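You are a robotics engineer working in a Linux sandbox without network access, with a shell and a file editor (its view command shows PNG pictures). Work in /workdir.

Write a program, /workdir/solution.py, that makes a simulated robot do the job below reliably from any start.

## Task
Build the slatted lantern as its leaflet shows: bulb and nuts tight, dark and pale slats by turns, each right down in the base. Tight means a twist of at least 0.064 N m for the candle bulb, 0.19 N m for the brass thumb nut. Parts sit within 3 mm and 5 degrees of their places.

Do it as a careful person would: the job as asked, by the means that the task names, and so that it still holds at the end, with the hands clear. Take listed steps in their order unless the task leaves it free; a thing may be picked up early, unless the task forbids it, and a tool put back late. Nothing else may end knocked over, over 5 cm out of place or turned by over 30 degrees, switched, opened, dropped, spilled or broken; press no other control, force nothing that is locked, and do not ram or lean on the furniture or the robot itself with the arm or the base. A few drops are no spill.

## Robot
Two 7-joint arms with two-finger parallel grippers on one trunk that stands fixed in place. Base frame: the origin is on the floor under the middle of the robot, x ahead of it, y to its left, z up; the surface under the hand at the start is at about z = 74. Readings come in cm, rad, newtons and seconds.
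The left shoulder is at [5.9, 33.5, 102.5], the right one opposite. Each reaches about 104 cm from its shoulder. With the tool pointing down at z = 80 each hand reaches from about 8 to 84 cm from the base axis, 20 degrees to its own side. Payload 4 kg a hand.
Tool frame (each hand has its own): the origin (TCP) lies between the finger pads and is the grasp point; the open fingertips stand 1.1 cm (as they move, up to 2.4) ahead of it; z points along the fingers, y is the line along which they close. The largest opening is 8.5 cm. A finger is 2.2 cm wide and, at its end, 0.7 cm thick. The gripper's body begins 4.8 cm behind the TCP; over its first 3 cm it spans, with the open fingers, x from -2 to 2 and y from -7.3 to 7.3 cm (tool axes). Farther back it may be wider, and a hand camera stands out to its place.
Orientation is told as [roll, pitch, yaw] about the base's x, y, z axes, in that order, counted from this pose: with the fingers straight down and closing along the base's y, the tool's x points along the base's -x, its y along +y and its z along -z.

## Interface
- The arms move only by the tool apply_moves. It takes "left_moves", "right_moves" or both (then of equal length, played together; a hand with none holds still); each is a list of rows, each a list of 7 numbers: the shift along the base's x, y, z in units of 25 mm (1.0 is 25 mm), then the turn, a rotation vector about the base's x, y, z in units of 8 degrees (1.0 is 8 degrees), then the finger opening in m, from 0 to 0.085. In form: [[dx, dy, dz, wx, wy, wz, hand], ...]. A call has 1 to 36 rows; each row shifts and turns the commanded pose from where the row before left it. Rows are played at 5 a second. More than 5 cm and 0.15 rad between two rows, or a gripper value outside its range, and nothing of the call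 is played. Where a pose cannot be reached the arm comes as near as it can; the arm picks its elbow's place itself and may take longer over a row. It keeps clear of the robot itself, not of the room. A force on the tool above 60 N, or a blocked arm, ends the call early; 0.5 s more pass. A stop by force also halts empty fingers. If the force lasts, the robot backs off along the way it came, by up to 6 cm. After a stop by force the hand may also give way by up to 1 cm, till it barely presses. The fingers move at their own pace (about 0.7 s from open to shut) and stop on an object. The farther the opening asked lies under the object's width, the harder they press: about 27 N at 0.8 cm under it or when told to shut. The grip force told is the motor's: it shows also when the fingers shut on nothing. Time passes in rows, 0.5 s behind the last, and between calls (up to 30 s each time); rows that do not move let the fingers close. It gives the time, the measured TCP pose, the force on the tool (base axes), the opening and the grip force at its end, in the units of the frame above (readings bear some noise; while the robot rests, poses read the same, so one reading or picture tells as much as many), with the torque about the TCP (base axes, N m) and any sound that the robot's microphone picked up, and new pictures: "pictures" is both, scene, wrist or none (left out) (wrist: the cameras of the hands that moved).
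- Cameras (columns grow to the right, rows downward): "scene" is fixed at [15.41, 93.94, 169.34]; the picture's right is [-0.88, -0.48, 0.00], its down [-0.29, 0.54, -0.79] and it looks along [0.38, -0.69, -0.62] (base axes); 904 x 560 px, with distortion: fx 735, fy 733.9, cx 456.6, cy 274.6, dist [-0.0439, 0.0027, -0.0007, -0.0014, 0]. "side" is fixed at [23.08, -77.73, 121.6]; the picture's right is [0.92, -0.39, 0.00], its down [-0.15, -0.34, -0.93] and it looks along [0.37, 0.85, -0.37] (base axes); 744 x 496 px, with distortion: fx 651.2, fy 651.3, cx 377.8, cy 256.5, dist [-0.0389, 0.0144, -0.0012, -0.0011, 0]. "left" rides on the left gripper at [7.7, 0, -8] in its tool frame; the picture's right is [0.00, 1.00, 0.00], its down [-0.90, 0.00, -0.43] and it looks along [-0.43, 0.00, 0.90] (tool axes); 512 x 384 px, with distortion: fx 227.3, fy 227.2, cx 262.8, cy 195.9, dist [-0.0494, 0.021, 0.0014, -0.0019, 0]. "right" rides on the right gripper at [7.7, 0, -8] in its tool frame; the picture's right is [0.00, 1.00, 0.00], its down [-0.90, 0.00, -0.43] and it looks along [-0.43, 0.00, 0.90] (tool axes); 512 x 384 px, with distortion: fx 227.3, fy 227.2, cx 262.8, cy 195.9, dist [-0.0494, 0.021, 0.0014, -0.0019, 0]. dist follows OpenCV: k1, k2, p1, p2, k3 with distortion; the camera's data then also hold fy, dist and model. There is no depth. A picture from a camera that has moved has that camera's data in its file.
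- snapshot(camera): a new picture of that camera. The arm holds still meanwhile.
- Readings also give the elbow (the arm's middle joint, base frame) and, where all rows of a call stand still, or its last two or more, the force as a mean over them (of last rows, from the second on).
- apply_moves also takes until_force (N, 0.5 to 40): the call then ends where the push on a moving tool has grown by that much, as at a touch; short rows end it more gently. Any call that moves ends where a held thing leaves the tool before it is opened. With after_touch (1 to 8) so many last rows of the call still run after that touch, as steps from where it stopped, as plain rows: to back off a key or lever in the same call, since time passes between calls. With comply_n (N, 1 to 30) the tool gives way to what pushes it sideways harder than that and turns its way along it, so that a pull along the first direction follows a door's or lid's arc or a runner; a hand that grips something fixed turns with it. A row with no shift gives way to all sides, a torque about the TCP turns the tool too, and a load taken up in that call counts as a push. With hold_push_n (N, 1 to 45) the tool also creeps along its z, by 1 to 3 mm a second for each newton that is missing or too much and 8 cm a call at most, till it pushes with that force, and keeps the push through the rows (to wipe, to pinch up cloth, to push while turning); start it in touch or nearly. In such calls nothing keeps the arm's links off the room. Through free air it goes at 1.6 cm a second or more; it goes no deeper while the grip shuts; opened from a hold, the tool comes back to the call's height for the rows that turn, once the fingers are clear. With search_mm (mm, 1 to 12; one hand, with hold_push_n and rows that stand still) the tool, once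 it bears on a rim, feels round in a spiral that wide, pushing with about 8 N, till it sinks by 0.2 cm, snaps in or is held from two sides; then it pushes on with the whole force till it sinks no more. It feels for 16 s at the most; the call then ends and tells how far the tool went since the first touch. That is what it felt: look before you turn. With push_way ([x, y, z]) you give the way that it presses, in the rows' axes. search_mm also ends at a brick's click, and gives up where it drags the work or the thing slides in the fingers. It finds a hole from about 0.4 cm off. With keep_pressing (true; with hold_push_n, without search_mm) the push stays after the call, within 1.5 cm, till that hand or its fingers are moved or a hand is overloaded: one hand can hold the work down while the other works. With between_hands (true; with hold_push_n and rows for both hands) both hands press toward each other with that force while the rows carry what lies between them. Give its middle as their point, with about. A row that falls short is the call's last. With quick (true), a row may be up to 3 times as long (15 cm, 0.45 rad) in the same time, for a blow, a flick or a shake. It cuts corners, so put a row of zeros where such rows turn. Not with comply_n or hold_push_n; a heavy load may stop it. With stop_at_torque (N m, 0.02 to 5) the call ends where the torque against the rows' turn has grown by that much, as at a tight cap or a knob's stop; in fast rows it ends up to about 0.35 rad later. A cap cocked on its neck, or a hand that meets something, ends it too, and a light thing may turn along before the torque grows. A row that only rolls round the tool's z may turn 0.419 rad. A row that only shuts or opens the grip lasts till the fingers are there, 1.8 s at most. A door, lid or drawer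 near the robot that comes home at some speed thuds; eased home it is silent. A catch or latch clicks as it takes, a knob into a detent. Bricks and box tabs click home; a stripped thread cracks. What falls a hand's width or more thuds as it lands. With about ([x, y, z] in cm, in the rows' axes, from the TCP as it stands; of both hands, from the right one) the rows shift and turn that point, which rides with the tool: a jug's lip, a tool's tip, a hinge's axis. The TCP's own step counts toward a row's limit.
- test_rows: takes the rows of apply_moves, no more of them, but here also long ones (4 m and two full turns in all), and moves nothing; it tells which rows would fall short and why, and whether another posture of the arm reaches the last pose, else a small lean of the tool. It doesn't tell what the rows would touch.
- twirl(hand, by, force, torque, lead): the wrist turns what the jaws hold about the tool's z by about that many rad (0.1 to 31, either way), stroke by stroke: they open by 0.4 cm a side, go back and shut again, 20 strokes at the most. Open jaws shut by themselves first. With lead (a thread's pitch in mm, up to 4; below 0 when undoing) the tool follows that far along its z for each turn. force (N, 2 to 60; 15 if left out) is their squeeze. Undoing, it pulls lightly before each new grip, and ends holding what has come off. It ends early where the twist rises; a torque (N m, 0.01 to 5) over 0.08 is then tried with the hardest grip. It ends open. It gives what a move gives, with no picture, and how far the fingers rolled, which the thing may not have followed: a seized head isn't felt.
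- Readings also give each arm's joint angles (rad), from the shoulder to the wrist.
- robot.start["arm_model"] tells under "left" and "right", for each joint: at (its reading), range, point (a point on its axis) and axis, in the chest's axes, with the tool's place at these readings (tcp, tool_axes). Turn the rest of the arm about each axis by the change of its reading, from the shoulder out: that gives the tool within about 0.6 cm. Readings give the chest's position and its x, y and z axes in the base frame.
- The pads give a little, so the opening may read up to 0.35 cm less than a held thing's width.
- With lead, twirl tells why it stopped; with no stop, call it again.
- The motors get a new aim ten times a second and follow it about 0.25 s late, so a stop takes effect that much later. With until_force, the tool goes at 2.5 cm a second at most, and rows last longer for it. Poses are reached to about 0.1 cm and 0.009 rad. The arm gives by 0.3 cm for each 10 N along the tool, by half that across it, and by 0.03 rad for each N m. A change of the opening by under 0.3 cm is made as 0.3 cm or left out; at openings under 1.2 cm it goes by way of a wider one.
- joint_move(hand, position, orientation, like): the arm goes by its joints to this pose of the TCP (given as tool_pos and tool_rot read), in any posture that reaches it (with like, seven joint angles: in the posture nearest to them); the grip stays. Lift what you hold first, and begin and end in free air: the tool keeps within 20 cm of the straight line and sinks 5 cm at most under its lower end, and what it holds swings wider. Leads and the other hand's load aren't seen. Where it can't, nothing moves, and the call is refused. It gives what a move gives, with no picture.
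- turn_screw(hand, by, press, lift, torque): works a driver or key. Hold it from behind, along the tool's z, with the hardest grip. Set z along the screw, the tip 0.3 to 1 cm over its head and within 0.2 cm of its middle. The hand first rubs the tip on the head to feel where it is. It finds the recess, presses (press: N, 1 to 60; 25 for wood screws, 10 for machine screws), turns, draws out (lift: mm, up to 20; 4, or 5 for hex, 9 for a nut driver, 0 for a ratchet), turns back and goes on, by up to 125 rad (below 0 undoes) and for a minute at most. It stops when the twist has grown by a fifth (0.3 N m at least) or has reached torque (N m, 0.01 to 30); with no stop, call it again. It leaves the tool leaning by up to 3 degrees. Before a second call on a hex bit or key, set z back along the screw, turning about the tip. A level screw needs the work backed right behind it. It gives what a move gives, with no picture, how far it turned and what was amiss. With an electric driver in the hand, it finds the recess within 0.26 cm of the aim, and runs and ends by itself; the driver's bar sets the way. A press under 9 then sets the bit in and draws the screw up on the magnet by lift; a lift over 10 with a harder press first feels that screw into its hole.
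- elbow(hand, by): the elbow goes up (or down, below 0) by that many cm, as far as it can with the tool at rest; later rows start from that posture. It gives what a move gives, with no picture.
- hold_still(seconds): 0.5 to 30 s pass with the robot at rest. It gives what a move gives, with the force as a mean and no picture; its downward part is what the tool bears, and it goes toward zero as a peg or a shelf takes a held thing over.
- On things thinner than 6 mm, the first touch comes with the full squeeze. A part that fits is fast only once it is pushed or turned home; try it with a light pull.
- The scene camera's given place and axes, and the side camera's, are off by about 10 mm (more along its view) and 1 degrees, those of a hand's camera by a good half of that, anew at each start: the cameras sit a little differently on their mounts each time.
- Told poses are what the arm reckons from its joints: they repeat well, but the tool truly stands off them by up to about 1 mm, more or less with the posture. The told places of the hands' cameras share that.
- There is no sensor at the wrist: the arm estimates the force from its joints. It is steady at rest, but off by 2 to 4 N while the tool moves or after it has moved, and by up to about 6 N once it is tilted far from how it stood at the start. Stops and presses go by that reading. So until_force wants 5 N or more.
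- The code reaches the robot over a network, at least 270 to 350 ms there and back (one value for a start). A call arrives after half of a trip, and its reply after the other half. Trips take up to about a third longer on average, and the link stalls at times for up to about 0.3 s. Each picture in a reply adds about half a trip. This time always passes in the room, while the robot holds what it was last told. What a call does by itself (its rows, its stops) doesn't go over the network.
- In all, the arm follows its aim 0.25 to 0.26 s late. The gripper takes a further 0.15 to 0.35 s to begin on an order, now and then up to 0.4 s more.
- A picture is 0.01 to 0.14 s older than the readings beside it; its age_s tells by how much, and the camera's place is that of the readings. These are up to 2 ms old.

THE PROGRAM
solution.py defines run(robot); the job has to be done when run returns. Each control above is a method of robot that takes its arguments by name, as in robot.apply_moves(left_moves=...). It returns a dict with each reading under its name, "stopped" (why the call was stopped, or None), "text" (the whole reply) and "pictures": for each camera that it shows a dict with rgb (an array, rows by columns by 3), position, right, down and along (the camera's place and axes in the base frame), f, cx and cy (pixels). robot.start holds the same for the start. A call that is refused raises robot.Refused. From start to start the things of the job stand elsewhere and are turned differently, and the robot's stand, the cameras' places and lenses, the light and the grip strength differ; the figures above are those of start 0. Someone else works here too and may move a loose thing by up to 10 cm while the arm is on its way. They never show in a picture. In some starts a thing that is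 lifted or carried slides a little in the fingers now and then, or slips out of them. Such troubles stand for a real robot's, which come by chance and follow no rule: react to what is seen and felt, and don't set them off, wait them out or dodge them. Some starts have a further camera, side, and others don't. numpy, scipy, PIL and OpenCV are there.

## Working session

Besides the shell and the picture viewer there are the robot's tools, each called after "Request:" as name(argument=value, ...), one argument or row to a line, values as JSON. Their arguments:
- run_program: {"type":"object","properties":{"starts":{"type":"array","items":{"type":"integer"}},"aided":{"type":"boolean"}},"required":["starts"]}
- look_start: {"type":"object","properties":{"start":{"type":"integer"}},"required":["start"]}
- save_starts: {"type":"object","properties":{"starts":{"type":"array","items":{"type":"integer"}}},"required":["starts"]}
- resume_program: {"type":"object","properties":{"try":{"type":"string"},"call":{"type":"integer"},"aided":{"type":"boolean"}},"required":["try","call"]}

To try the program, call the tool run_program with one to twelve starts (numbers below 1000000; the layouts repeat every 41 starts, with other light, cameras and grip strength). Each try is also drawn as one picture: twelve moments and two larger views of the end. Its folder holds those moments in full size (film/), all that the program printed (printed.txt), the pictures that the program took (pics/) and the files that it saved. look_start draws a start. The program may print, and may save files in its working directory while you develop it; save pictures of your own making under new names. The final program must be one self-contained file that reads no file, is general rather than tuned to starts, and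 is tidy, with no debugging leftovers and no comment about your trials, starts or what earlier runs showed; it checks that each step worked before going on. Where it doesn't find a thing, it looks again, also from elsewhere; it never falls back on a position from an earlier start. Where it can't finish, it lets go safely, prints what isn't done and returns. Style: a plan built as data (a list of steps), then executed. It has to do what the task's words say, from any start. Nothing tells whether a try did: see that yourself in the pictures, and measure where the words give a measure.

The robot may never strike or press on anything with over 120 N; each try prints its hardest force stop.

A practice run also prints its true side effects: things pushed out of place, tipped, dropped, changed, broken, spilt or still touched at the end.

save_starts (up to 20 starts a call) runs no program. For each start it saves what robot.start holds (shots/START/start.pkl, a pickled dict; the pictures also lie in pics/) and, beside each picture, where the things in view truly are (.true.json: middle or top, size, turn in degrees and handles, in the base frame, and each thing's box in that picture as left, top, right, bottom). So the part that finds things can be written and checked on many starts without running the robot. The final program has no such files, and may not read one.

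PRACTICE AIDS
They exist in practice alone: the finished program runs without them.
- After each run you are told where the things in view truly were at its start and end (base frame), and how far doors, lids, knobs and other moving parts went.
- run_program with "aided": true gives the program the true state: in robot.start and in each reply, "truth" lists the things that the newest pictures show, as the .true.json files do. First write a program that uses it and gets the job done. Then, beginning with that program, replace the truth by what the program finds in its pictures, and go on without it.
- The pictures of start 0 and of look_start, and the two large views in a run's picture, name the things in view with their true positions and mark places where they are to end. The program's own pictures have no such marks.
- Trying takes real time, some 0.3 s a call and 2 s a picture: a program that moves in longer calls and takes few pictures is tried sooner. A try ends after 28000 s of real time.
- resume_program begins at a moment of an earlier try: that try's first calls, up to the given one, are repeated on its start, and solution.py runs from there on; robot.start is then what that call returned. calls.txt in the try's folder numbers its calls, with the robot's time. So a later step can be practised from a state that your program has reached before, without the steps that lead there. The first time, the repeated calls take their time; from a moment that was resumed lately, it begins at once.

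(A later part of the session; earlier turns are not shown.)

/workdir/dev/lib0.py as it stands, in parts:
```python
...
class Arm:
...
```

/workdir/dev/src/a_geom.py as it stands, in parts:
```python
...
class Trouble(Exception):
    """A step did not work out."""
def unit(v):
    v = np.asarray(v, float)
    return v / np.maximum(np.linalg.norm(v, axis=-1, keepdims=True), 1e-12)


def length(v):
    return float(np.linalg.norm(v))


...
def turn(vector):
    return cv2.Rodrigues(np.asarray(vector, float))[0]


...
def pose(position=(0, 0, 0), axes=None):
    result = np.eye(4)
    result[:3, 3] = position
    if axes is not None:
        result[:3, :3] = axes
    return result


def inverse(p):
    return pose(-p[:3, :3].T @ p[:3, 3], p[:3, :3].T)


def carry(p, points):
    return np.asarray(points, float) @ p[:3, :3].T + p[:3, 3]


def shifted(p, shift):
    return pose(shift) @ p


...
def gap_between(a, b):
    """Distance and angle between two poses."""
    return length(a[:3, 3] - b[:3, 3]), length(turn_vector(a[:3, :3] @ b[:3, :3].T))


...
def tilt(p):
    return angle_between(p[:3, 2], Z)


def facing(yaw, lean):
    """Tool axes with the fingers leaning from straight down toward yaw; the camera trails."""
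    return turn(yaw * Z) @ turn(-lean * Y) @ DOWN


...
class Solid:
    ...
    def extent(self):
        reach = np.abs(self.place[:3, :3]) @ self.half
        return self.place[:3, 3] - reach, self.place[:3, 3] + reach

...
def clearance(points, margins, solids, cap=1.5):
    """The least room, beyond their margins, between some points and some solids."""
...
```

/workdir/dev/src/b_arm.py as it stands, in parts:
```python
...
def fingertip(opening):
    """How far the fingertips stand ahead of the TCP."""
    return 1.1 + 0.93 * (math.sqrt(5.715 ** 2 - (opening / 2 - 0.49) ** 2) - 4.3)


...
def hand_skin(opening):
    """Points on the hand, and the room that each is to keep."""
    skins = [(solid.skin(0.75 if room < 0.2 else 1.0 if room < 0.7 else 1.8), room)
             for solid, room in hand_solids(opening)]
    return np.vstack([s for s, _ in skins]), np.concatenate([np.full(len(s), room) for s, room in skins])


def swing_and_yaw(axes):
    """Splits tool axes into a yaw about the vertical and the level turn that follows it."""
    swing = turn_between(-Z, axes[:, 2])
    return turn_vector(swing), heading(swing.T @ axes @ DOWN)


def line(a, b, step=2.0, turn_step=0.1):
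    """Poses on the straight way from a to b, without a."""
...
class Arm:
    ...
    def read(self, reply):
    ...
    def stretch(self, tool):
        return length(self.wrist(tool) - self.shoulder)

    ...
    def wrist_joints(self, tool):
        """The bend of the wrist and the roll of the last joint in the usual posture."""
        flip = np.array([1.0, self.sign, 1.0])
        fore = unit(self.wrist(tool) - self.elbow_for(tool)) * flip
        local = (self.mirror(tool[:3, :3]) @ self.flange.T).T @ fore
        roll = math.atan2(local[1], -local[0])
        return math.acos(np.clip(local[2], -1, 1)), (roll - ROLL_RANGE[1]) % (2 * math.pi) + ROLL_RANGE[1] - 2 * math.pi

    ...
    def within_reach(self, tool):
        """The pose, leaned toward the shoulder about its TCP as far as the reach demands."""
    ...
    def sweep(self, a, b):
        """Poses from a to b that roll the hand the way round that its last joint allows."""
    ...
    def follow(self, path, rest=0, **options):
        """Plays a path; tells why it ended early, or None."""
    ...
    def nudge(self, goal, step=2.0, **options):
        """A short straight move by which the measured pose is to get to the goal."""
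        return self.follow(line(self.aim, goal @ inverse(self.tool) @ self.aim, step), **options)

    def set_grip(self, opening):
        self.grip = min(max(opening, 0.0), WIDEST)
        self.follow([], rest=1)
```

View /workdir/v/a.png

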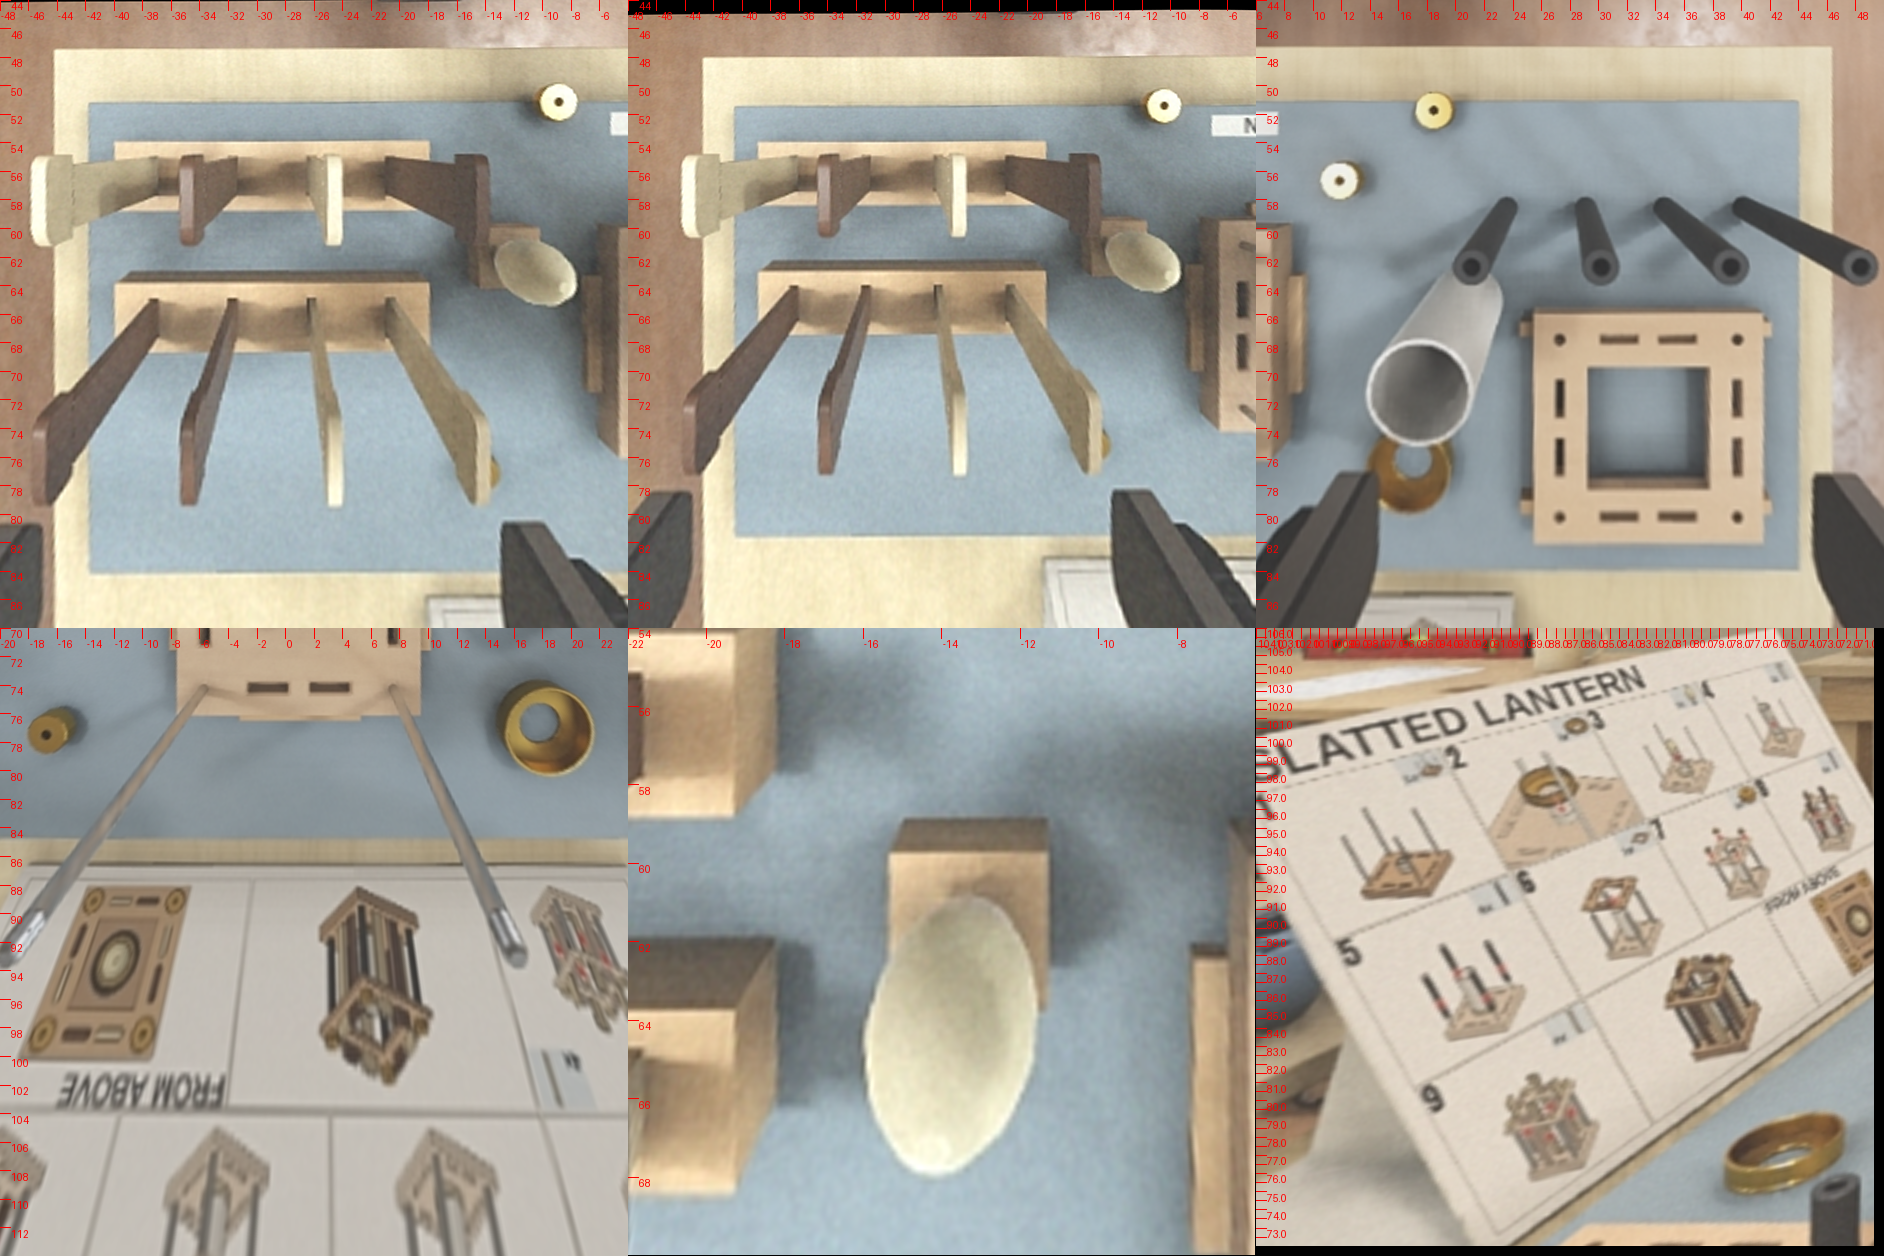

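```bash
cd /workdir/dev/src; cat > c_kit.py <<'E'

# ----------------------------------------------------------------------------------------------
# The kit. A part's frame has its origin in the middle of its foot and z along its axis; the
# lantern's frame has its origin in the middle of the base's top face.
# ----------------------------------------------------------------------------------------------

PITCH = 5.8                                 # rods and slots stand this far from the middle
BASE_HEIGHT, SOCKET_TOP, ROD_TIP = 2.4, 3.0, 14.8
FRAME_FOOT, FRAME_TOP = 13.0, 14.0
MAT_THICKNESS = 1.0
QUARTERS = [turn(k * math.pi / 2 * Z) for k in range(4)]
CORNERS = [(q @ (PITCH, PITCH, 0))[:2] for q in QUARTERS]


@dataclass(eq=False)
class Kind:
    name: str
    height: float
    width: float                            # between the fingers
    hold: tuple                             # height of the grip, and how far the fingertips pass it
    solids: list
    spins: int = 24                         # turns about its axis that leave it the same
    leans: tuple = (0, 10, 20, 30, 45, -10, -20, -30, -45)

    @lru_cache(None)
    def skin(self):
        return np.vstack([solid.skin(0.8) for solid in self.solids])


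SLAT_SOLIDS = [box((-1.2, 1.2), (-0.25, 0.25), (0, 15.5)), box((-1.6, 1.6), (-0.25, 0.25), (15.5, 17.7))]
SLAT_LEANS = (15, 25, 35, 45, 55, 62, 70)
COLLAR = Kind("brass collar", 1.4, 5.7, (0.9, 0.75), [rod(2.85, 0, 1.4)])
BULB = Kind("candle bulb", 8.6, 3.5, (5.3, 1.1), [rod(0.68, 0, 2.3), rod(1.75, 2.0, 8.6, form="egg")])
SHADE = Kind("opal shade", 11.0, 5.0, (9.8, 1.2), [rod(2.5, 0, 11)])
SLEEVE = Kind("corner sleeve", 13.0, 1.6, (11.8, 1.2), [rod(0.8, 0, 13)], leans=(0, 10, 20, 30, 40, 50))
FRAME = Kind("top frame", 1.0, 3.5, (0.5, 1.0), [box((4, 7.5), (-7.5, 4), (0, 1)).at(pose(axes=q)) for q in QUARTERS], 4,
             (0, 10, 20, 30, -10, -20, -30))
NUT = Kind("thumb nut", 1.2, 2.6, (0.8, 0.65), [rod(1.3, 0, 1.2)])
DARK_SLAT = Kind("dark slat", 17.7, 0.5, (17.1, 1.1), SLAT_SOLIDS, 2, SLAT_LEANS)
PALE_SLAT = Kind("pale slat", 17.7, 0.5, (17.1, 1.1), SLAT_SOLIDS, 2, SLAT_LEANS)
SLATS = (DARK_SLAT, PALE_SLAT)

BASE_SOLIDS = ([box((-7.5, 7.5), (-7.5, 7.5), (-BASE_HEIGHT, 0)), rod(1.2, 0, SOCKET_TOP)]
               + [box((7.5, 8.7), (-4.2, 4.2), (-BASE_HEIGHT, -1.2)).at(pose(axes=q)) for q in QUARTERS]
               + [rod(0.3, 0, ROD_TIP, x, y) for x, y in CORNERS])


@dataclass(eq=False)
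class Part:
    kind: Kind
    place: np.ndarray
    fitted: bool = False

    def solids(self):
        return [solid.at(self.place) for solid in self.kind.solids]

    def middle(self):
        return carry(self.place, (0, 0, self.kind.height / 2))


@dataclass
class Hold:
    """A part in a hand, with its pose in the tool's frame."""
    part: Part
    offset: np.ndarray


@dataclass
class Bench:
    """All that is known about the things on the table."""
    lantern: np.ndarray = None
    parts: list = field(default_factory=list)
    fixtures: list = field(default_factory=list)

    def solids(self, without=None):
        return (self.fixtures + [solid.at(self.lantern) for solid in BASE_SOLIDS]
                + [solid for part in self.parts if part is not without for solid in part.solids()])

    def loose(self, *kinds):
        return [part for part in self.parts if part.kind in kinds and not part.fitted]

    def floor(self):
        return self.lantern[2, 3] - BASE_HEIGHT

    def ceiling(self):
        """The height above which the way is free."""
        return self.floor() + 20.0

E
cat > d_plan.py <<'E'

# ----------------------------------------------------------------------------------------------
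# Choosing grips and ways
# ----------------------------------------------------------------------------------------------

def grips(kind, leans=None):
    """The ways to hold a kind of part, as pairs of a lean and the tool's pose in the part's frame."""
    height, depth = kind.hold
    for lean in np.array(leans or kind.leans) * DEG:
        axes = facing(0, lean)
        tip = height * Z + depth * axes[:, 2]
        if kind is not FRAME:
            tip[2] = max(tip[2], 0.17 + 1.1 * abs(math.sin(lean)))
        for side in (-5.75, 5.75) if kind is FRAME else (0,):
            yield lean, pose(tip + side * Y - fingertip(kind.width) * axes[:, 2], axes)


def spins(kind, place):
    """The poses in which a part is the same as at a place; one of them has its y axis level."""
    if kind.spins > 4:
        axis = place[:3, 2]
        side = unit(np.cross(Z, axis)) if tilt(place) > 3 * DEG else unit(np.cross(axis, X))
        place = pose(place[:3, 3], np.column_stack([np.cross(side, axis), side, axis]))
    return [place @ pose(axes=turn(2 * math.pi * k / kind.spins * Z)) for k in range(kind.spins)]


def room_along(path, opening, solids, held=None, cap=1.5):
    """The least room that the hand, and what it holds, has along a path."""
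    points, margins = hand_skin(round(opening, 1))
    if held is not None:
        load = carry(held.offset, held.part.kind.skin())
        points, margins = np.vstack([points, load]), np.concatenate([margins, np.full(len(load), 0.1)])
    least = cap
    for first in range(0, len(path), 4):
        least = min(least, clearance(np.array([carry(p, points) for p in path[first:first + 4]]), margins, solids, cap))
        if least < -0.5:
            break
    return least


def rise_needed(tool, ceiling, held=None):
    lowest = carry(tool, hand_skin(WIDEST / 2)[0])[:, 2].min()
    if held is not None:
        lowest = min(lowest, carry(tool @ held.offset, held.part.kind.skin())[:, 2].min())
    return max(ceiling - lowest, 0.0)


def column(arm, foot, straight, rise, step=2.0):
    """Poses from a pose upward: upright as far as straight, then leaning as the reach demands."""
    heights = np.unique(np.concatenate([np.linspace(0, straight, math.ceil(straight / step) + 1),
                                        np.linspace(straight, max(rise, straight), math.ceil(abs(rise - straight) / step) + 1)]))
    return [shifted(foot, h * Z) if h <= straight else arm.within_reach(shifted(foot, h * Z)) for h in heights]


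def room_cost(room):
    return math.inf if room < 0 else 0.6 * (1.5 - room) ** 2


def column_cost(arm, bench, foot, straight, opening, held, bound=math.inf):
    """What it costs to come down onto a pose and to leave it again; infinite where it cannot be done."""
    strain = max(arm.strain(foot), arm.strain(shifted(foot, straight * Z)))
    cost = 1.5 * strain ** 2
    if strain > 1 or cost >= bound:
        return math.inf
    solids = bench.solids(held.part)
    flat = [s for s in solids if s.extent()[1][2] < carry(foot @ held.offset, held.part.kind.skin())[:, 2].min() + 0.4]
    tall = [s for s in solids if not any(s is f for f in flat)]
    if room_along([foot], opening, solids, cap=0.1) < 0:
        return math.inf
    path = column(arm, foot, straight, rise_needed(foot, bench.ceiling(), held))
    cost += 0.3 * max(arm.strain(p) for p in path[::3]) ** 2 + gap_between(path[0], path[-1])[1]
    free = [p for p in path if p[2, 3] - foot[2, 3] > straight]
    return cost + room_cost(min(room_along(path, opening, tall), room_along(free, opening, tall, held)))


@dataclass
class Transfer:
    """How a part gets from where it lies to a place."""
    arm: Arm
    held: Hold
    pick: np.ndarray
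    put: np.ndarray
    cost: float


def pick_opening(kind):
    return min(kind.width + 1.8, WIDEST)


def draw_out(kind):
    """How far a part is lifted straight up from where it was kept."""
    return 3.4 if kind in SLATS else 2.0


def best_transfer(arms, bench, parts, places, straight, leans=None, extra_cost=None):
    """The cheapest way to take one of the parts to one of the places, or None."""
    best = None
    kind = parts[0].kind
    for arm, (lean, grip) in product(arms, list(grips(kind, leans))):
        bound = best.cost if best else math.inf
        base = 0.5 * abs(lean) + (0.6 if lean < 0 else 0)
        cheapest = []
        for poses, lift, opening in (([(parts[0], s) for place in places for s in spins(kind, place)], straight, kind.width + 0.9),
                                     ([(part, s) for part in parts for s in spins(kind, part.place)], draw_out(kind), pick_opening(kind))):
            choice = None
            for part, place in sorted(poses, key=lambda item: arm.strain(item[1] @ grip)):
                tool = place @ grip
                limit = min(bound - base, choice[0] if choice else math.inf)
                more = 0.1 * abs(arm.wrist_joints(tool)[1] - 2.0) + (extra_cost(arm, tool, bool(cheapest)) if extra_cost else 0)
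                cost = more + column_cost(arm, bench, tool, lift, opening, Hold(part, inverse(grip)), limit - more)
                if cost < limit:
                    choice = cost, part, tool
            if choice is None:
                break
            base += choice[0]
            cheapest.append(choice)
        else:
            (_, _, put), (_, part, pick) = cheapest
            best = Transfer(arm, Hold(part, inverse(grip)), pick, put, base)
    return best


def route(arm, goal, solids, ceiling):
    """A free path from where the arm stands to a pose, or None."""
    start, best = arm.aim, (0.0, None)

    def raised(p, extra):
        return arm.within_reach(shifted(p, (rise_needed(p, ceiling + extra, arm.held)) * Z))

    def drawn_in(p):
        inward = (arm.shoulder + (42, 0, 0) - p[:3, 3]) * (1, 0.5, 0)
        return arm.within_reach(shifted(p, inward))

    high = raised(start, 3), raised(goal, 3)
    for stops in ([], [raised(start, 0), raised(goal, 0)], high, [high[0], drawn_in(high[0]), drawn_in(high[1]), high[1]],
                  [raised(start, 9), raised(goal, 9)], [drawn_in(start), drawn_in(high[0]), drawn_in(high[1]), high[1]]):
        stops = [start, *stops, goal]
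        legs = [arm.sweep(a, b) for a, b in zip(stops, stops[1:]) if max(gap_between(a, b)) > 1e-4]
        if any(leg is None for leg in legs):
            continue
        path = [p for leg in legs for p in leg] or [goal]
        if min(arm.stretch(p) for p in path) < NEAR_REACH - 1:
            continue
        dense = [p for a, b in zip([start] + path, path) for p in line(a, b, 1.6, 0.1)]
        ends = min(room_along([p], max(arm.grip, arm.opening), solids, arm.held) for p in (start, goal))
        room = room_along(dense, max(arm.grip, arm.opening), solids, arm.held)
        if room >= min(1.2, ends) - 0.05:
            return path
        if room > best[0]:
            best = room, path
    return best[1]

E
cd ..; cat > truthbench.py <<'E'
KINDS={k.name:k for k in (COLLAR,BULB,SHADE,SLEEVE,FRAME,DARK_SLAT,PALE_SLAT)}
def truth_bench(things,nuts=()):
    dy=[t for t in things if t['name']=='top frame'][0]['centre'][1]-33
    b=Bench(pose((67,1+dy,77.6)))
    b.fixtures=[box((47,110),(-44.5+dy,46.5+dy),(60,74.2)),box((51,84),(-42+dy,44+dy),(74,75.2)),
        box((53.8,58.2),(-39+dy,-19+dy),(75,78.3)),box((62.8,67.2),(-39+dy,-19+dy),(75,78.3)),box((59.5,63.5),(-15.5+dy,-11.5+dy),(75,77)),
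        bar((87,1+dy,73.5),(102,1+dy,101),1,21)]
    for t in things:
        k=KINDS[t['name']]; c=np.array(t['centre'])
        R=turn(t['yaw']*DEG*Z)
        if t['tilt']>5: R=turn(t['yaw']*DEG*Z)@turn(t['tilt']*DEG*Y)
        b.parts.append(Part(k,pose(c-R[:,2]*k.height/2,R)))
    for n in nuts: b.parts.append(Part(NUT,pose(n)))
    return b
E
cat > t2.py <<'E'
import pickle,sys,json,glob,time
for f in sorted(glob.glob('src/[a-d]_*.py')): exec(open(f).read())
exec(open('truthbench.py').read())
def things(s):
    th={}
    for f in glob.glob(f'/workdir/shots/{s}/pics/*.true.json'):
        for t in json.load(open(f))['things']: th[(t['name'],tuple(t['centre']))]=t
    return list(th.values())
def desc(T):
    s,y=swing_and_yaw(T[:3,:3]); return f'{T[:3,3].round(1)} yaw {y/DEG:.0f} lean {length(s)/DEG:.0f}'
for s in map(int,sys.argv[1:]):
    class R: start=pickle.load(open(f'../shots/{s}/start.pkl','rb'))
    arms=[Arm(R,'left'),Arm(R,'right')]
    b=truth_bench(things(s))
    steps=[(COLLAR,pose(),3.5),(BULB,pose((0,0,1)),2.5),(SHADE,pose((0,0,.2)),10)]+[(SLEEVE,pose((*c,0)),15.4) for c in CORNERS]+[(FRAME,pose((0,0,13)),2.4)]
    for k,sg in((DARK_SLAT,-1),(PALE_SLAT,1)):
        steps+=[(k,pose(axes=q)@pose((5.8,sg*1.9,-1.5),QUARTERS[1]),16.1) for q in QUARTERS]
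    print('start',s,b.lantern[:3,3])
    for k,pl,st in steps:
        t0=time.time()
        tr=best_transfer(arms,b,b.loose(k),[b.lantern@pl],st)
        if tr is None: print(k.name,pl[:3,3].round(1),'NONE'); p=b.loose(k)[0]
        else:
            p=tr.held.part; print(f'{k.name:14s}',tr.arm.side[0],f'{tr.cost:.2f}',desc(tr.pick),'->',desc(tr.put),f'{time.time()-t0:.1f}s')
        p.place=b.lantern@pl; p.fitted=True
E
python3 t2.py 4 10 13
```

```text
start 4 [67.   1.  77.6]
brass collar   l 0.92 [75.8 16.9 77.5] yaw 15 lean 10 -> [66.8  1.  79.9] yaw 0 lean 10 1.1s
candle bulb    r 0.29 [ 61.4 -13.4  82. ] yaw -45 lean 10 -> [66.8  1.  85.1] yaw 0 lean 10 0.8s
opal shade     l 0.20 [64.7 20.7 85.8] yaw 0 lean 20 -> [66.7  1.  88.4] yaw 0 lean 20 0.3s
corner sleeve  l 0.72 [58.1 23.4 88.1] yaw 15 lean 20 -> [72.4  6.9 90.5] yaw -15 lean 20 0.5s
corner sleeve  l 0.50 [58.3 28.9 88.2] yaw 30 lean 10 -> [61.   6.7 90.6] yaw 15 lean 10 0.7s
corner sleeve  l 0.58 [58.1 34.4 88.1] yaw 15 lean 20 -> [60.8 -4.8 90.5] yaw 0 lean 20 0.6s
corner sleeve  l 0.76 [58.  39.7 88. ] yaw 30 lean 30 -> [72.2 -4.6 90.4] yaw -15 lean 30 0.2s
top frame      l 0.80 [66.8 33.  78.2] yaw 90 lean 0 -> [61.2  1.  92.4] yaw 90 lean 0 0.2s
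dark slat      l 2.80 [ 54.8 -21.3  93.1] yaw 0 lean 70 -> [72.8  0.3 93.6] yaw -90 lean 70 0.1s
dark slat      l 2.55 [ 54.8 -31.3  93.1] yaw 0 lean 70 -> [67.7  6.8 93.6] yaw -0 lean 70 0.1s
dark slat      r 2.63 [ 64.4 -31.3  93.8] yaw 0 lean 25 -> [61.2  2.3 94.4] yaw 90 lean 25 0.2s
dark slat      r 1.97 [ 64.7 -36.3  93.9] yaw 0 lean 15 -> [64.8 -4.8 94.5] yaw -0 lean 15 0.1s
pale slat      r 3.42 [ 63.8 -21.3  93.3] yaw 0 lean 62 -> [72.8  1.7 93.8] yaw 90 lean 62 0.1s
pale slat      r 2.52 [ 55.4 -26.3  93.8] yaw 0 lean 25 -> [64.5  6.8 94.4] yaw -0 lean 25 0.1s
pale slat      r 2.44 [ 64.4 -26.3  93.8] yaw 0 lean 25 -> [61.2 -1.5 94.4] yaw 90 lean 25 0.1s
pale slat      r 2.13 [ 55.4 -36.3  93.8] yaw 0 lean 25 -> [68.3 -4.8 94.4] yaw -0 lean 25 0.1s
start 10 [67.  -9.  77.6]
brass collar   r 1.01 [66.5  8.6 77.5] yaw 15 lean 10 -> [66.8 -9.  79.9] yaw 0 lean 10 0.9s
candle bulb    r 0.13 [ 61.5 -23.5  82. ] yaw -30 lean 0 -> [67.  -9.  85.1] yaw -15 lean 0 0.7s
opal shade     r 0.19 [53.3 19.7 85.8] yaw 15 lean 20 -> [66.7 -9.  88.4] yaw 0 lean 20 0.5s
corner sleeve  r 0.70 [58.  13.2 88. ] yaw 30 lean 30 -> [72.2 -3.  90.4] yaw -15 lean 30 0.7s
corner sleeve  l 0.61 [58.1 19.  88.1] yaw 0 lean 20 -> [60.8 -3.2 90.5] yaw 0 lean 20 0.7s
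corner sleeve  r 0.73 [58.  24.2 88. ] yaw 30 lean 30 -> [ 60.6 -14.8  90.4] yaw 0 lean 30 0.9s
corner sleeve  r 0.82 [57.8 29.6 87.9] yaw 30 lean 40 -> [ 72.  -14.6  90.3] yaw -15 lean 40 0.4s
top frame      l 0.85 [72.1 28.8 78.1] yaw 0 lean 20 -> [66.6 -3.2 92.3] yaw 0 lean 20 0.3s
dark slat      l 3.12 [ 54.8 -31.3  93.1] yaw 0 lean 70 -> [72.8 -9.7 93.6] yaw -90 lean 70 0.1s
dark slat      r 2.13 [ 64.4 -41.3  93.8] yaw 0 lean 25 -> [68.3 -3.2 94.4] yaw -0 lean 25 0.2s
dark slat      r 2.28 [ 55.7 -41.3  93.9] yaw 0 lean 15 -> [61.2 -7.4 94.5] yaw 90 lean 15 0.2s
dark slat      r 2.32 [ 64.7 -46.3  93.9] yaw 0 lean 15 -> [ 64.8 -14.8  94.5] yaw -0 lean 15 0.1s
pale slat      r 3.35 [ 63.8 -31.3  93.3] yaw 0 lean 62 -> [72.8 -8.3 93.8] yaw 90 lean 62 0.1s
pale slat      r 1.93 [ 55.7 -36.3  93.9] yaw 0 lean 15 -> [64.8 -3.2 94.5] yaw -0 lean 15 0.1s
pale slat      r 2.23 [ 64.7 -36.3  93.9] yaw 0 lean 15 -> [ 61.2 -11.2  94.5] yaw 90 lean 15 0.1s
pale slat      r 2.20 [ 55.7 -46.3  93.9] yaw 0 lean 15 -> [ 68.6 -14.8  94.5] yaw -0 lean 15 0.1s
start 13 [67.  11.  77.6]
brass collar   l 0.51 [71.7 30.1 77.3] yaw 60 lean 0 -> [67.  11.  79.7] yaw 0 lean 0 0.5s
candle bulb    l 0.28 [61.3 -3.4 82. ] yaw -30 lean 10 -> [66.8 11.  85.1] yaw 0 lean 10 0.7s
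opal shade     l 0.16 [53.3 43.2 85.9] yaw 15 lean 10 -> [66.9 11.  88.5] yaw 15 lean 10 0.5s
corner sleeve  l 0.59 [58.1 33.4 88.1] yaw 15 lean 20 -> [72.4 16.7 90.5] yaw 15 lean 20 0.5s
corner sleeve  l 0.43 [58.5 50.  88.2] yaw 60 lean 0 -> [61.2 16.8 90.6] yaw 30 lean 0 0.4s
corner sleeve  l 0.50 [58.3 38.9 88.2] yaw 30 lean 10 -> [61.   5.1 90.6] yaw 15 lean 10 0.6s
corner sleeve  l 0.74 [58.  44.2 88. ] yaw 30 lean 30 -> [72.2  5.  90.4] yaw 15 lean 30 0.3s
top frame      l 0.72 [66.8 43.  78.2] yaw 90 lean 0 -> [67.  16.8 92.4] yaw 0 lean 0 0.2s
dark slat      l 2.88 [ 54.8 -21.3  93.1] yaw 0 lean 70 -> [72.8 10.3 93.6] yaw -90 lean 70 0.1s
dark slat      l 2.03 [ 55.7 -11.3  93.9] yaw 0 lean 15 -> [68.6 16.8 94.5] yaw -0 lean 15 0.1s
dark slat      l 2.76 [ 63.8 -21.3  93.3] yaw 0 lean 62 -> [61.2 14.1 93.8] yaw -90 lean 62 0.2s
dark slat      r 2.20 [ 64.4 -26.3  93.8] yaw 0 lean 25 -> [64.5  5.2 94.4] yaw -0 lean 25 0.1s
pale slat      r 3.96 [ 63.8 -11.3  93.1] yaw 0 lean 70 -> [72.8 11.7 93.6] yaw 90 lean 70 0.1s
pale slat      l 2.19 [ 55.4 -16.3  93.8] yaw 0 lean 25 -> [64.5 16.8 94.4] yaw -0 lean 25 0.1s
pale slat      l 2.77 [ 54.8 -26.3  93.3] yaw 0 lean 62 -> [61.2 10.3 93.8] yaw -90 lean 62 0.1s
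pale slat      l 2.58 [ 63.8 -16.3  93.3] yaw 0 lean 62 -> [67.7  5.2 93.8] yaw -0 lean 62 0.1s
```

```bash
cd /workdir/dev; cat > exp_common.py <<'E'
import time, pickle
np.set_printoptions(precision=2,suppress=True,linewidth=200)
def desc(T):
    s,y=swing_and_yaw(T[:3,:3]); return f'{T[:3,3].round(2)} yaw {y/DEG:.0f} lean {length(s)/DEG:.0f}'
def say(a,tag=''):
    d,an=gap_between(a.tool,a.aim)
    print(f"{tag:12s} {a.side[0]} t={a.reply['time']} {desc(a.tool)} err {d:.2f} {an/DEG:.2f} f {a.force} tq {a.torque} op {a.opening} sq {a.squeeze} q {a.joints[[2,3,5,6]]} {a.reply['stopped'] or ''}",flush=True)
def extra(rep):
    return ' | '.join(l for l in rep['text'].split('\n') if not l.startswith(('left_','right_','time','chest')))
def travel(arm,other,bench,goal):
    path=route(arm,goal,bench.solids(arm.held.part if arm.held else None)+other.solids(),bench.ceiling())
    if path is None: raise Trouble('no route')
    r=arm.follow(path)
    if r: print('travel:',r,extra(arm.reply))
def park_pose(arm,bench):
    return pose((40,arm.sign*42,104),facing(arm.sign*20*DEG,10*DEG))
def watch_pose(arm,bench):
    c=bench.lantern[:3,3]
    return pose(c+(-17,arm.sign*21,24),facing(-arm.sign*40*DEG+ (0),15*DEG))
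def pick(tr,other,bench):
    arm=tr.arm;k=tr.held.part.kind
    col=column(arm,tr.pick,draw_out(k),rise_needed(tr.pick,bench.ceiling(),tr.held))
    arm.grip=pick_opening(k)
    travel(arm,other,bench,col[-1]); arm.follow(col[::-1][1:-2]); arm.robot.snapshot(camera=arm.side)
    arm.nudge(tr.pick,1.0); say(arm,'at pick')
    arm.set_grip(k.width-0.9); say(arm,'gripped'); arm.held=tr.held
    arm.follow(col[1:]); say(arm,'lifted')
def put(tr,other,bench,straight,release=True):
    arm=tr.arm;k=tr.held.part.kind
    col=column(arm,tr.put,straight,rise_needed(tr.put,bench.ceiling(),tr.held))
    hover=shifted(tr.put,straight*Z)
    travel(arm,other,bench,col[-1]); arm.follow([p for p in col[::-1] if p[2,3]>=hover[2,3]-1e-6]); say(arm,'hover')
    arm.robot.snapshot(camera=arm.side)
    for off in [(0,0),(.1,0),(-.1,0),(0,.1),(0,-.1),(.15,.15),(-.15,.15),(-.15,-.15),(.15,-.15)]:
        arm.nudge(shifted(hover,(*off,0)))
        arm.nudge(shifted(tr.put,(*off,-0.4)),0.5,until_force=6); say(arm,f'down {off}'); print('   ',extra(arm.reply))
        if arm.tool[2,3]<tr.put[2,3]+(1.2 if k is BULB else 0.4): break
    tr.held.part.place=arm.tool@tr.held.offset; tr.held.part.fitted=True
    if release:
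        arm.set_grip(k.width+0.9); arm.held=None; arm.robot.snapshot(camera=arm.side)
        col=column(arm,arm.aim,3,rise_needed(arm.aim,bench.ceiling()))
        arm.follow(col[1:]); say(arm,'left')
def truth_of(arm,name):
    print('   truth',[(t['centre'],t['yaw'],t['tilt']) for t in arm.robot.snapshot(camera=arm.side)['truth'] if t['name']==name])
E
cat > e3.py <<'E'
def run(robot):
    L,R=arms=[Arm(robot,'left'),Arm(robot,'right')]
    b=truth_bench(robot.start['truth']); oth={L:R,R:L}
    t0=time.time()
    for a in arms: travel(a,oth[a],b,park_pose(a,b))
    steps=[(COLLAR,pose(),3.5),(BULB,pose((0,0,1)),2.5),(SHADE,pose((0,0,.2)),10)]+[(SLEEVE,pose((*c,0)),15.4) for c in CORNERS]+[(FRAME,pose((0,0,13)),2.4)]
    last=None
    for k,pl,st in steps:
        print('==',k.name,'real',round(time.time()-t0))
        tr=best_transfer(arms,b,b.loose(k),[b.lantern@pl],st)
        a=tr.arm
        if last not in (None,a): travel(last,a,b,park_pose(last,b))
        last=a
        pick(tr,oth[a],b); put(tr,oth[a],b,st)
        truth_of(a,k.name)
        if k is BULB:
            z=tr.held.part.place[2,3]+5.3-1.1+2.35
            goal=pose((67,1,z),facing(-60*DEG,0))
            a.grip=4.6
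            col=column(a,goal,4,rise_needed(goal,b.ceiling())); travel(a,oth[a],b,col[-1]); a.follow(col[::-1][1:]); say(a,'over bulb')
            for i in range(4):
                a.read(robot.twirl(hand=a.side,by=6.28*2,force=15,torque=0.1,lead=2.8)); a.aim=a.tool.copy(); a.grip=a.opening
                say(a,'twirl'); print('   ',extra(a.reply)); truth_of(a,k.name)
                if 'twist' in extra(a.reply) or a.reply['stopped']: break
            a.set_grip(4.6)
            a.follow(column(a,a.aim,4,rise_needed(a.aim,b.ceiling()))[1:])
    travel(last,oth[last],b,park_pose(last,b))
    print('real',round(time.time()-t0))
    pickle.dump([(p.kind.name,p.place,p.fitted) for p in b.parts],open('/workdir/dev/state4.pkl','wb'))
E
cat > mk.sh <<'E'
#!/bin/bash
# mk.sh files... : src + files -> solution.py
cd /workdir/dev; cat src/[a-d]_*.py "$@" > ../solution.py
E
chmod +x mk.sh; ./mk.sh truthbench.py exp_common.py e3.py
```

```text
(no output)
```

Request:
run_program(
  starts=[4],
  aided=true,
)

```text
start 4: the program crashed; ended at 358 s after 136 calls; force stops 0; side effects: ln post1 on the floor; picture: runs/005_start4/film.png
truly, at the start (base frame, cm): brass collar middle [76.0, 17.0, 75.9], turned -90.0 degrees; opal shade middle [65.0, 20.7, 80.7], turned 115.0 degrees; top frame middle [72.5, 33.0, 76.9], turned -90.0 degrees; corner sleeve middle [58.5, 40.0, 81.7], turned -90.0 degrees; corner sleeve middle [58.5, 34.5, 81.7], turned -90.0 degrees; corner sleeve middle [58.5, 29.0, 81.7], turned -90.0 degrees; corner sleeve middle [58.5, 23.5, 81.7], turned -90.0 degrees; dark slat middle [56.0, -21.3, 84.4], turned 0.0 degrees; pale slat middle [65.0, -26.3, 84.4], turned 0.0 degrees; dark slat middle [56.0, -31.3, 84.4],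 turned 0.0 degrees; pale slat middle [56.0, -26.3, 84.4], turned 0.0 degrees; dark slat middle [65.0, -36.3, 84.4], turned 0.0 degrees; pale slat middle [65.0, -21.3, 84.4], turned 0.0 degrees; dark slat middle [65.0, -31.3, 84.4], turned 0.0 degrees; pale slat middle [56.0, -36.3, 84.4], turned 0.0 degrees; candle bulb middle [61.5, -13.5, 79.8], turned -90.0 degrees
truly, at the end (base frame, cm): brass collar middle [67.0, 1.0, 78.3], turned -104.0 degrees; opal shade middle [67.1, 1.0, 83.4], turned 115.0 degrees; top frame middle [72.5, 33.0, 76.9], turned -90.0 degrees; corner sleeve middle [72.7, -4.9, 84.1], turned 167.0 degrees; corner sleeve middle [44.9, -1.4, 0.7], turned 171.0 degrees; corner sleeve middle [61.1, 6.7, 84.1], turned -102.0 degrees; corner sleeve middle [72.7, 6.7, 84.1], turned -123.0 degrees; dark slat middle [56.0, -21.3, 84.4], turned 0.0 degrees; pale slat middle [65.0, -26.3, 84.4], turned 0.0 degrees; dark slat middle [56.0, -31.3, 84.4], turned 0.0 degrees; pale slat middle [56.0, -26.3, 84.4], turned 0.0 degrees; dark slat middle [65.0, -36.3, 84.4], turned 0.0 degrees; pale slat middle [65.0, -21.3, 84.4], turned 0.0 degrees; dark slat middle [65.0, -31.3, 84.4], turned 0.0 degrees; pale slat middle [56.0, -36.3, 84.4], turned 0.0 degrees; candle bulb middle [67.0, 1.0, 83.0], turned -39.0 degrees
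ed pose now lies on the row's line, as far along as the tool got
down (0.15, -0.15) l t=314.6 [ 60.96  -4.95 105.42] yaw 0 lean 20 err 0.00 0.00 f [ 0.3 -1.9  0.4] tq [ 0.37 -0.13  0.1 ] op 1.48 sq 18.9 q [-0.54  0.87  1.39  2.22] stopped in row 4 (left hand): the force on the tool changed by as much as was asked; the commanded pose now lies on the row's line, as far along as the tool got
    left joints allow a turn about the tool's z of: [0.873, -5.76] | stopped in row 4 (left hand): the force on the tool changed by as much as was asked; the commanded pose now lies on the row's line, as far along as the tool got
left         l t=317.8 [ 60.92  -4.96 108.41] yaw 0 lean 20 err 0.04 0.06 f [ 0.8 -1.3 -2.2] tq [ 0.36 -0.16  0.05] op 2.52 sq 0.0 q [-0.54  0.76  1.47  2.26] 
   truth [([58.5, 40.0, 81.7], -90.0, 0), ([44.9, -1.4, 0.7], 171.0, 90), ([61.1, 6.7, 84.1], -102.0, 0), ([72.7, 6.7, 84.1], -123.0, 0)]
== corner sleeve real 522
at pick      l t=328.1 [57.82 39.66 87.95] yaw 30 lean 40 err 0.02 0.18 f [ 0.9 -1.9  0.6] tq [0.39 0.07 0.07] op 3.39 sq 0.2 q [-0.16  2.15  0.48  0.81] 
gripped      l t=329.6 [57.84 39.67 87.93] yaw 30 lean 40 err 0.01 0.22 f [ 0.9 -1.5  0.4] tq [0.37 0.08 0.04] op 1.57 sq 20.5 q [-0.16  2.15  0.47  0.81] 
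lifted       l t=332.4 [ 57.79  39.63 107.92] yaw 30 lean 40 err 0.04 0.46 f [ 0.6 -2.4 -1.6] tq [0.34 0.01 0.29] op 1.51 sq 21.0 q [-0.37  1.83  0.7   2.06] 
hover        l t=345.1 [ 72.44  -4.28 105.67] yaw -75 lean 40 err 0.29 0.34 f [-1.4 -1.7 -0.1] tq [ 0.3  -0.29  0.23] op 1.51 sq 20.6 q [ 0.03  0.67  1.25 -2.  ] 
down (0, 0)  l t=353.9 [72.62 -4.04 90.31] yaw -75 lean 40 err 0.00 0.00 f [-1.  -1.4  4.5] tq [ 0.15 -0.25  0.18] op 1.51 sq 20.2 q [-0.04  0.97  0.93 -1.74] 
    left joints allow a turn about the tool's z of: [5.585, -1.396]
left         l t=357.7 [72.53 -4.   97.3 ] yaw -75 lean 40 err 0.31 0.51 f [-1.  -1.6 -1. ] tq [ 0.11 -0.26 -0.06] op 2.52 sq 0.0 q [ 0.    0.88  1.06 -1.85] 
   truth [([72.7, -4.9, 84.1], 167.0, 0), ([44.9, -1.4, 0.7], 171.0, 90), ([61.1, 6.7, 84.1], -102.0, 0), ([72.7, 6.7, 84.1], -123.0, 0)]
== top frame real 594
Traceback (most recent call last):
  File "solution.py", line 695, in run
    a=tr.arm
      ^^^^^^
AttributeError: 'NoneType' object has no attribute 'arm'
```

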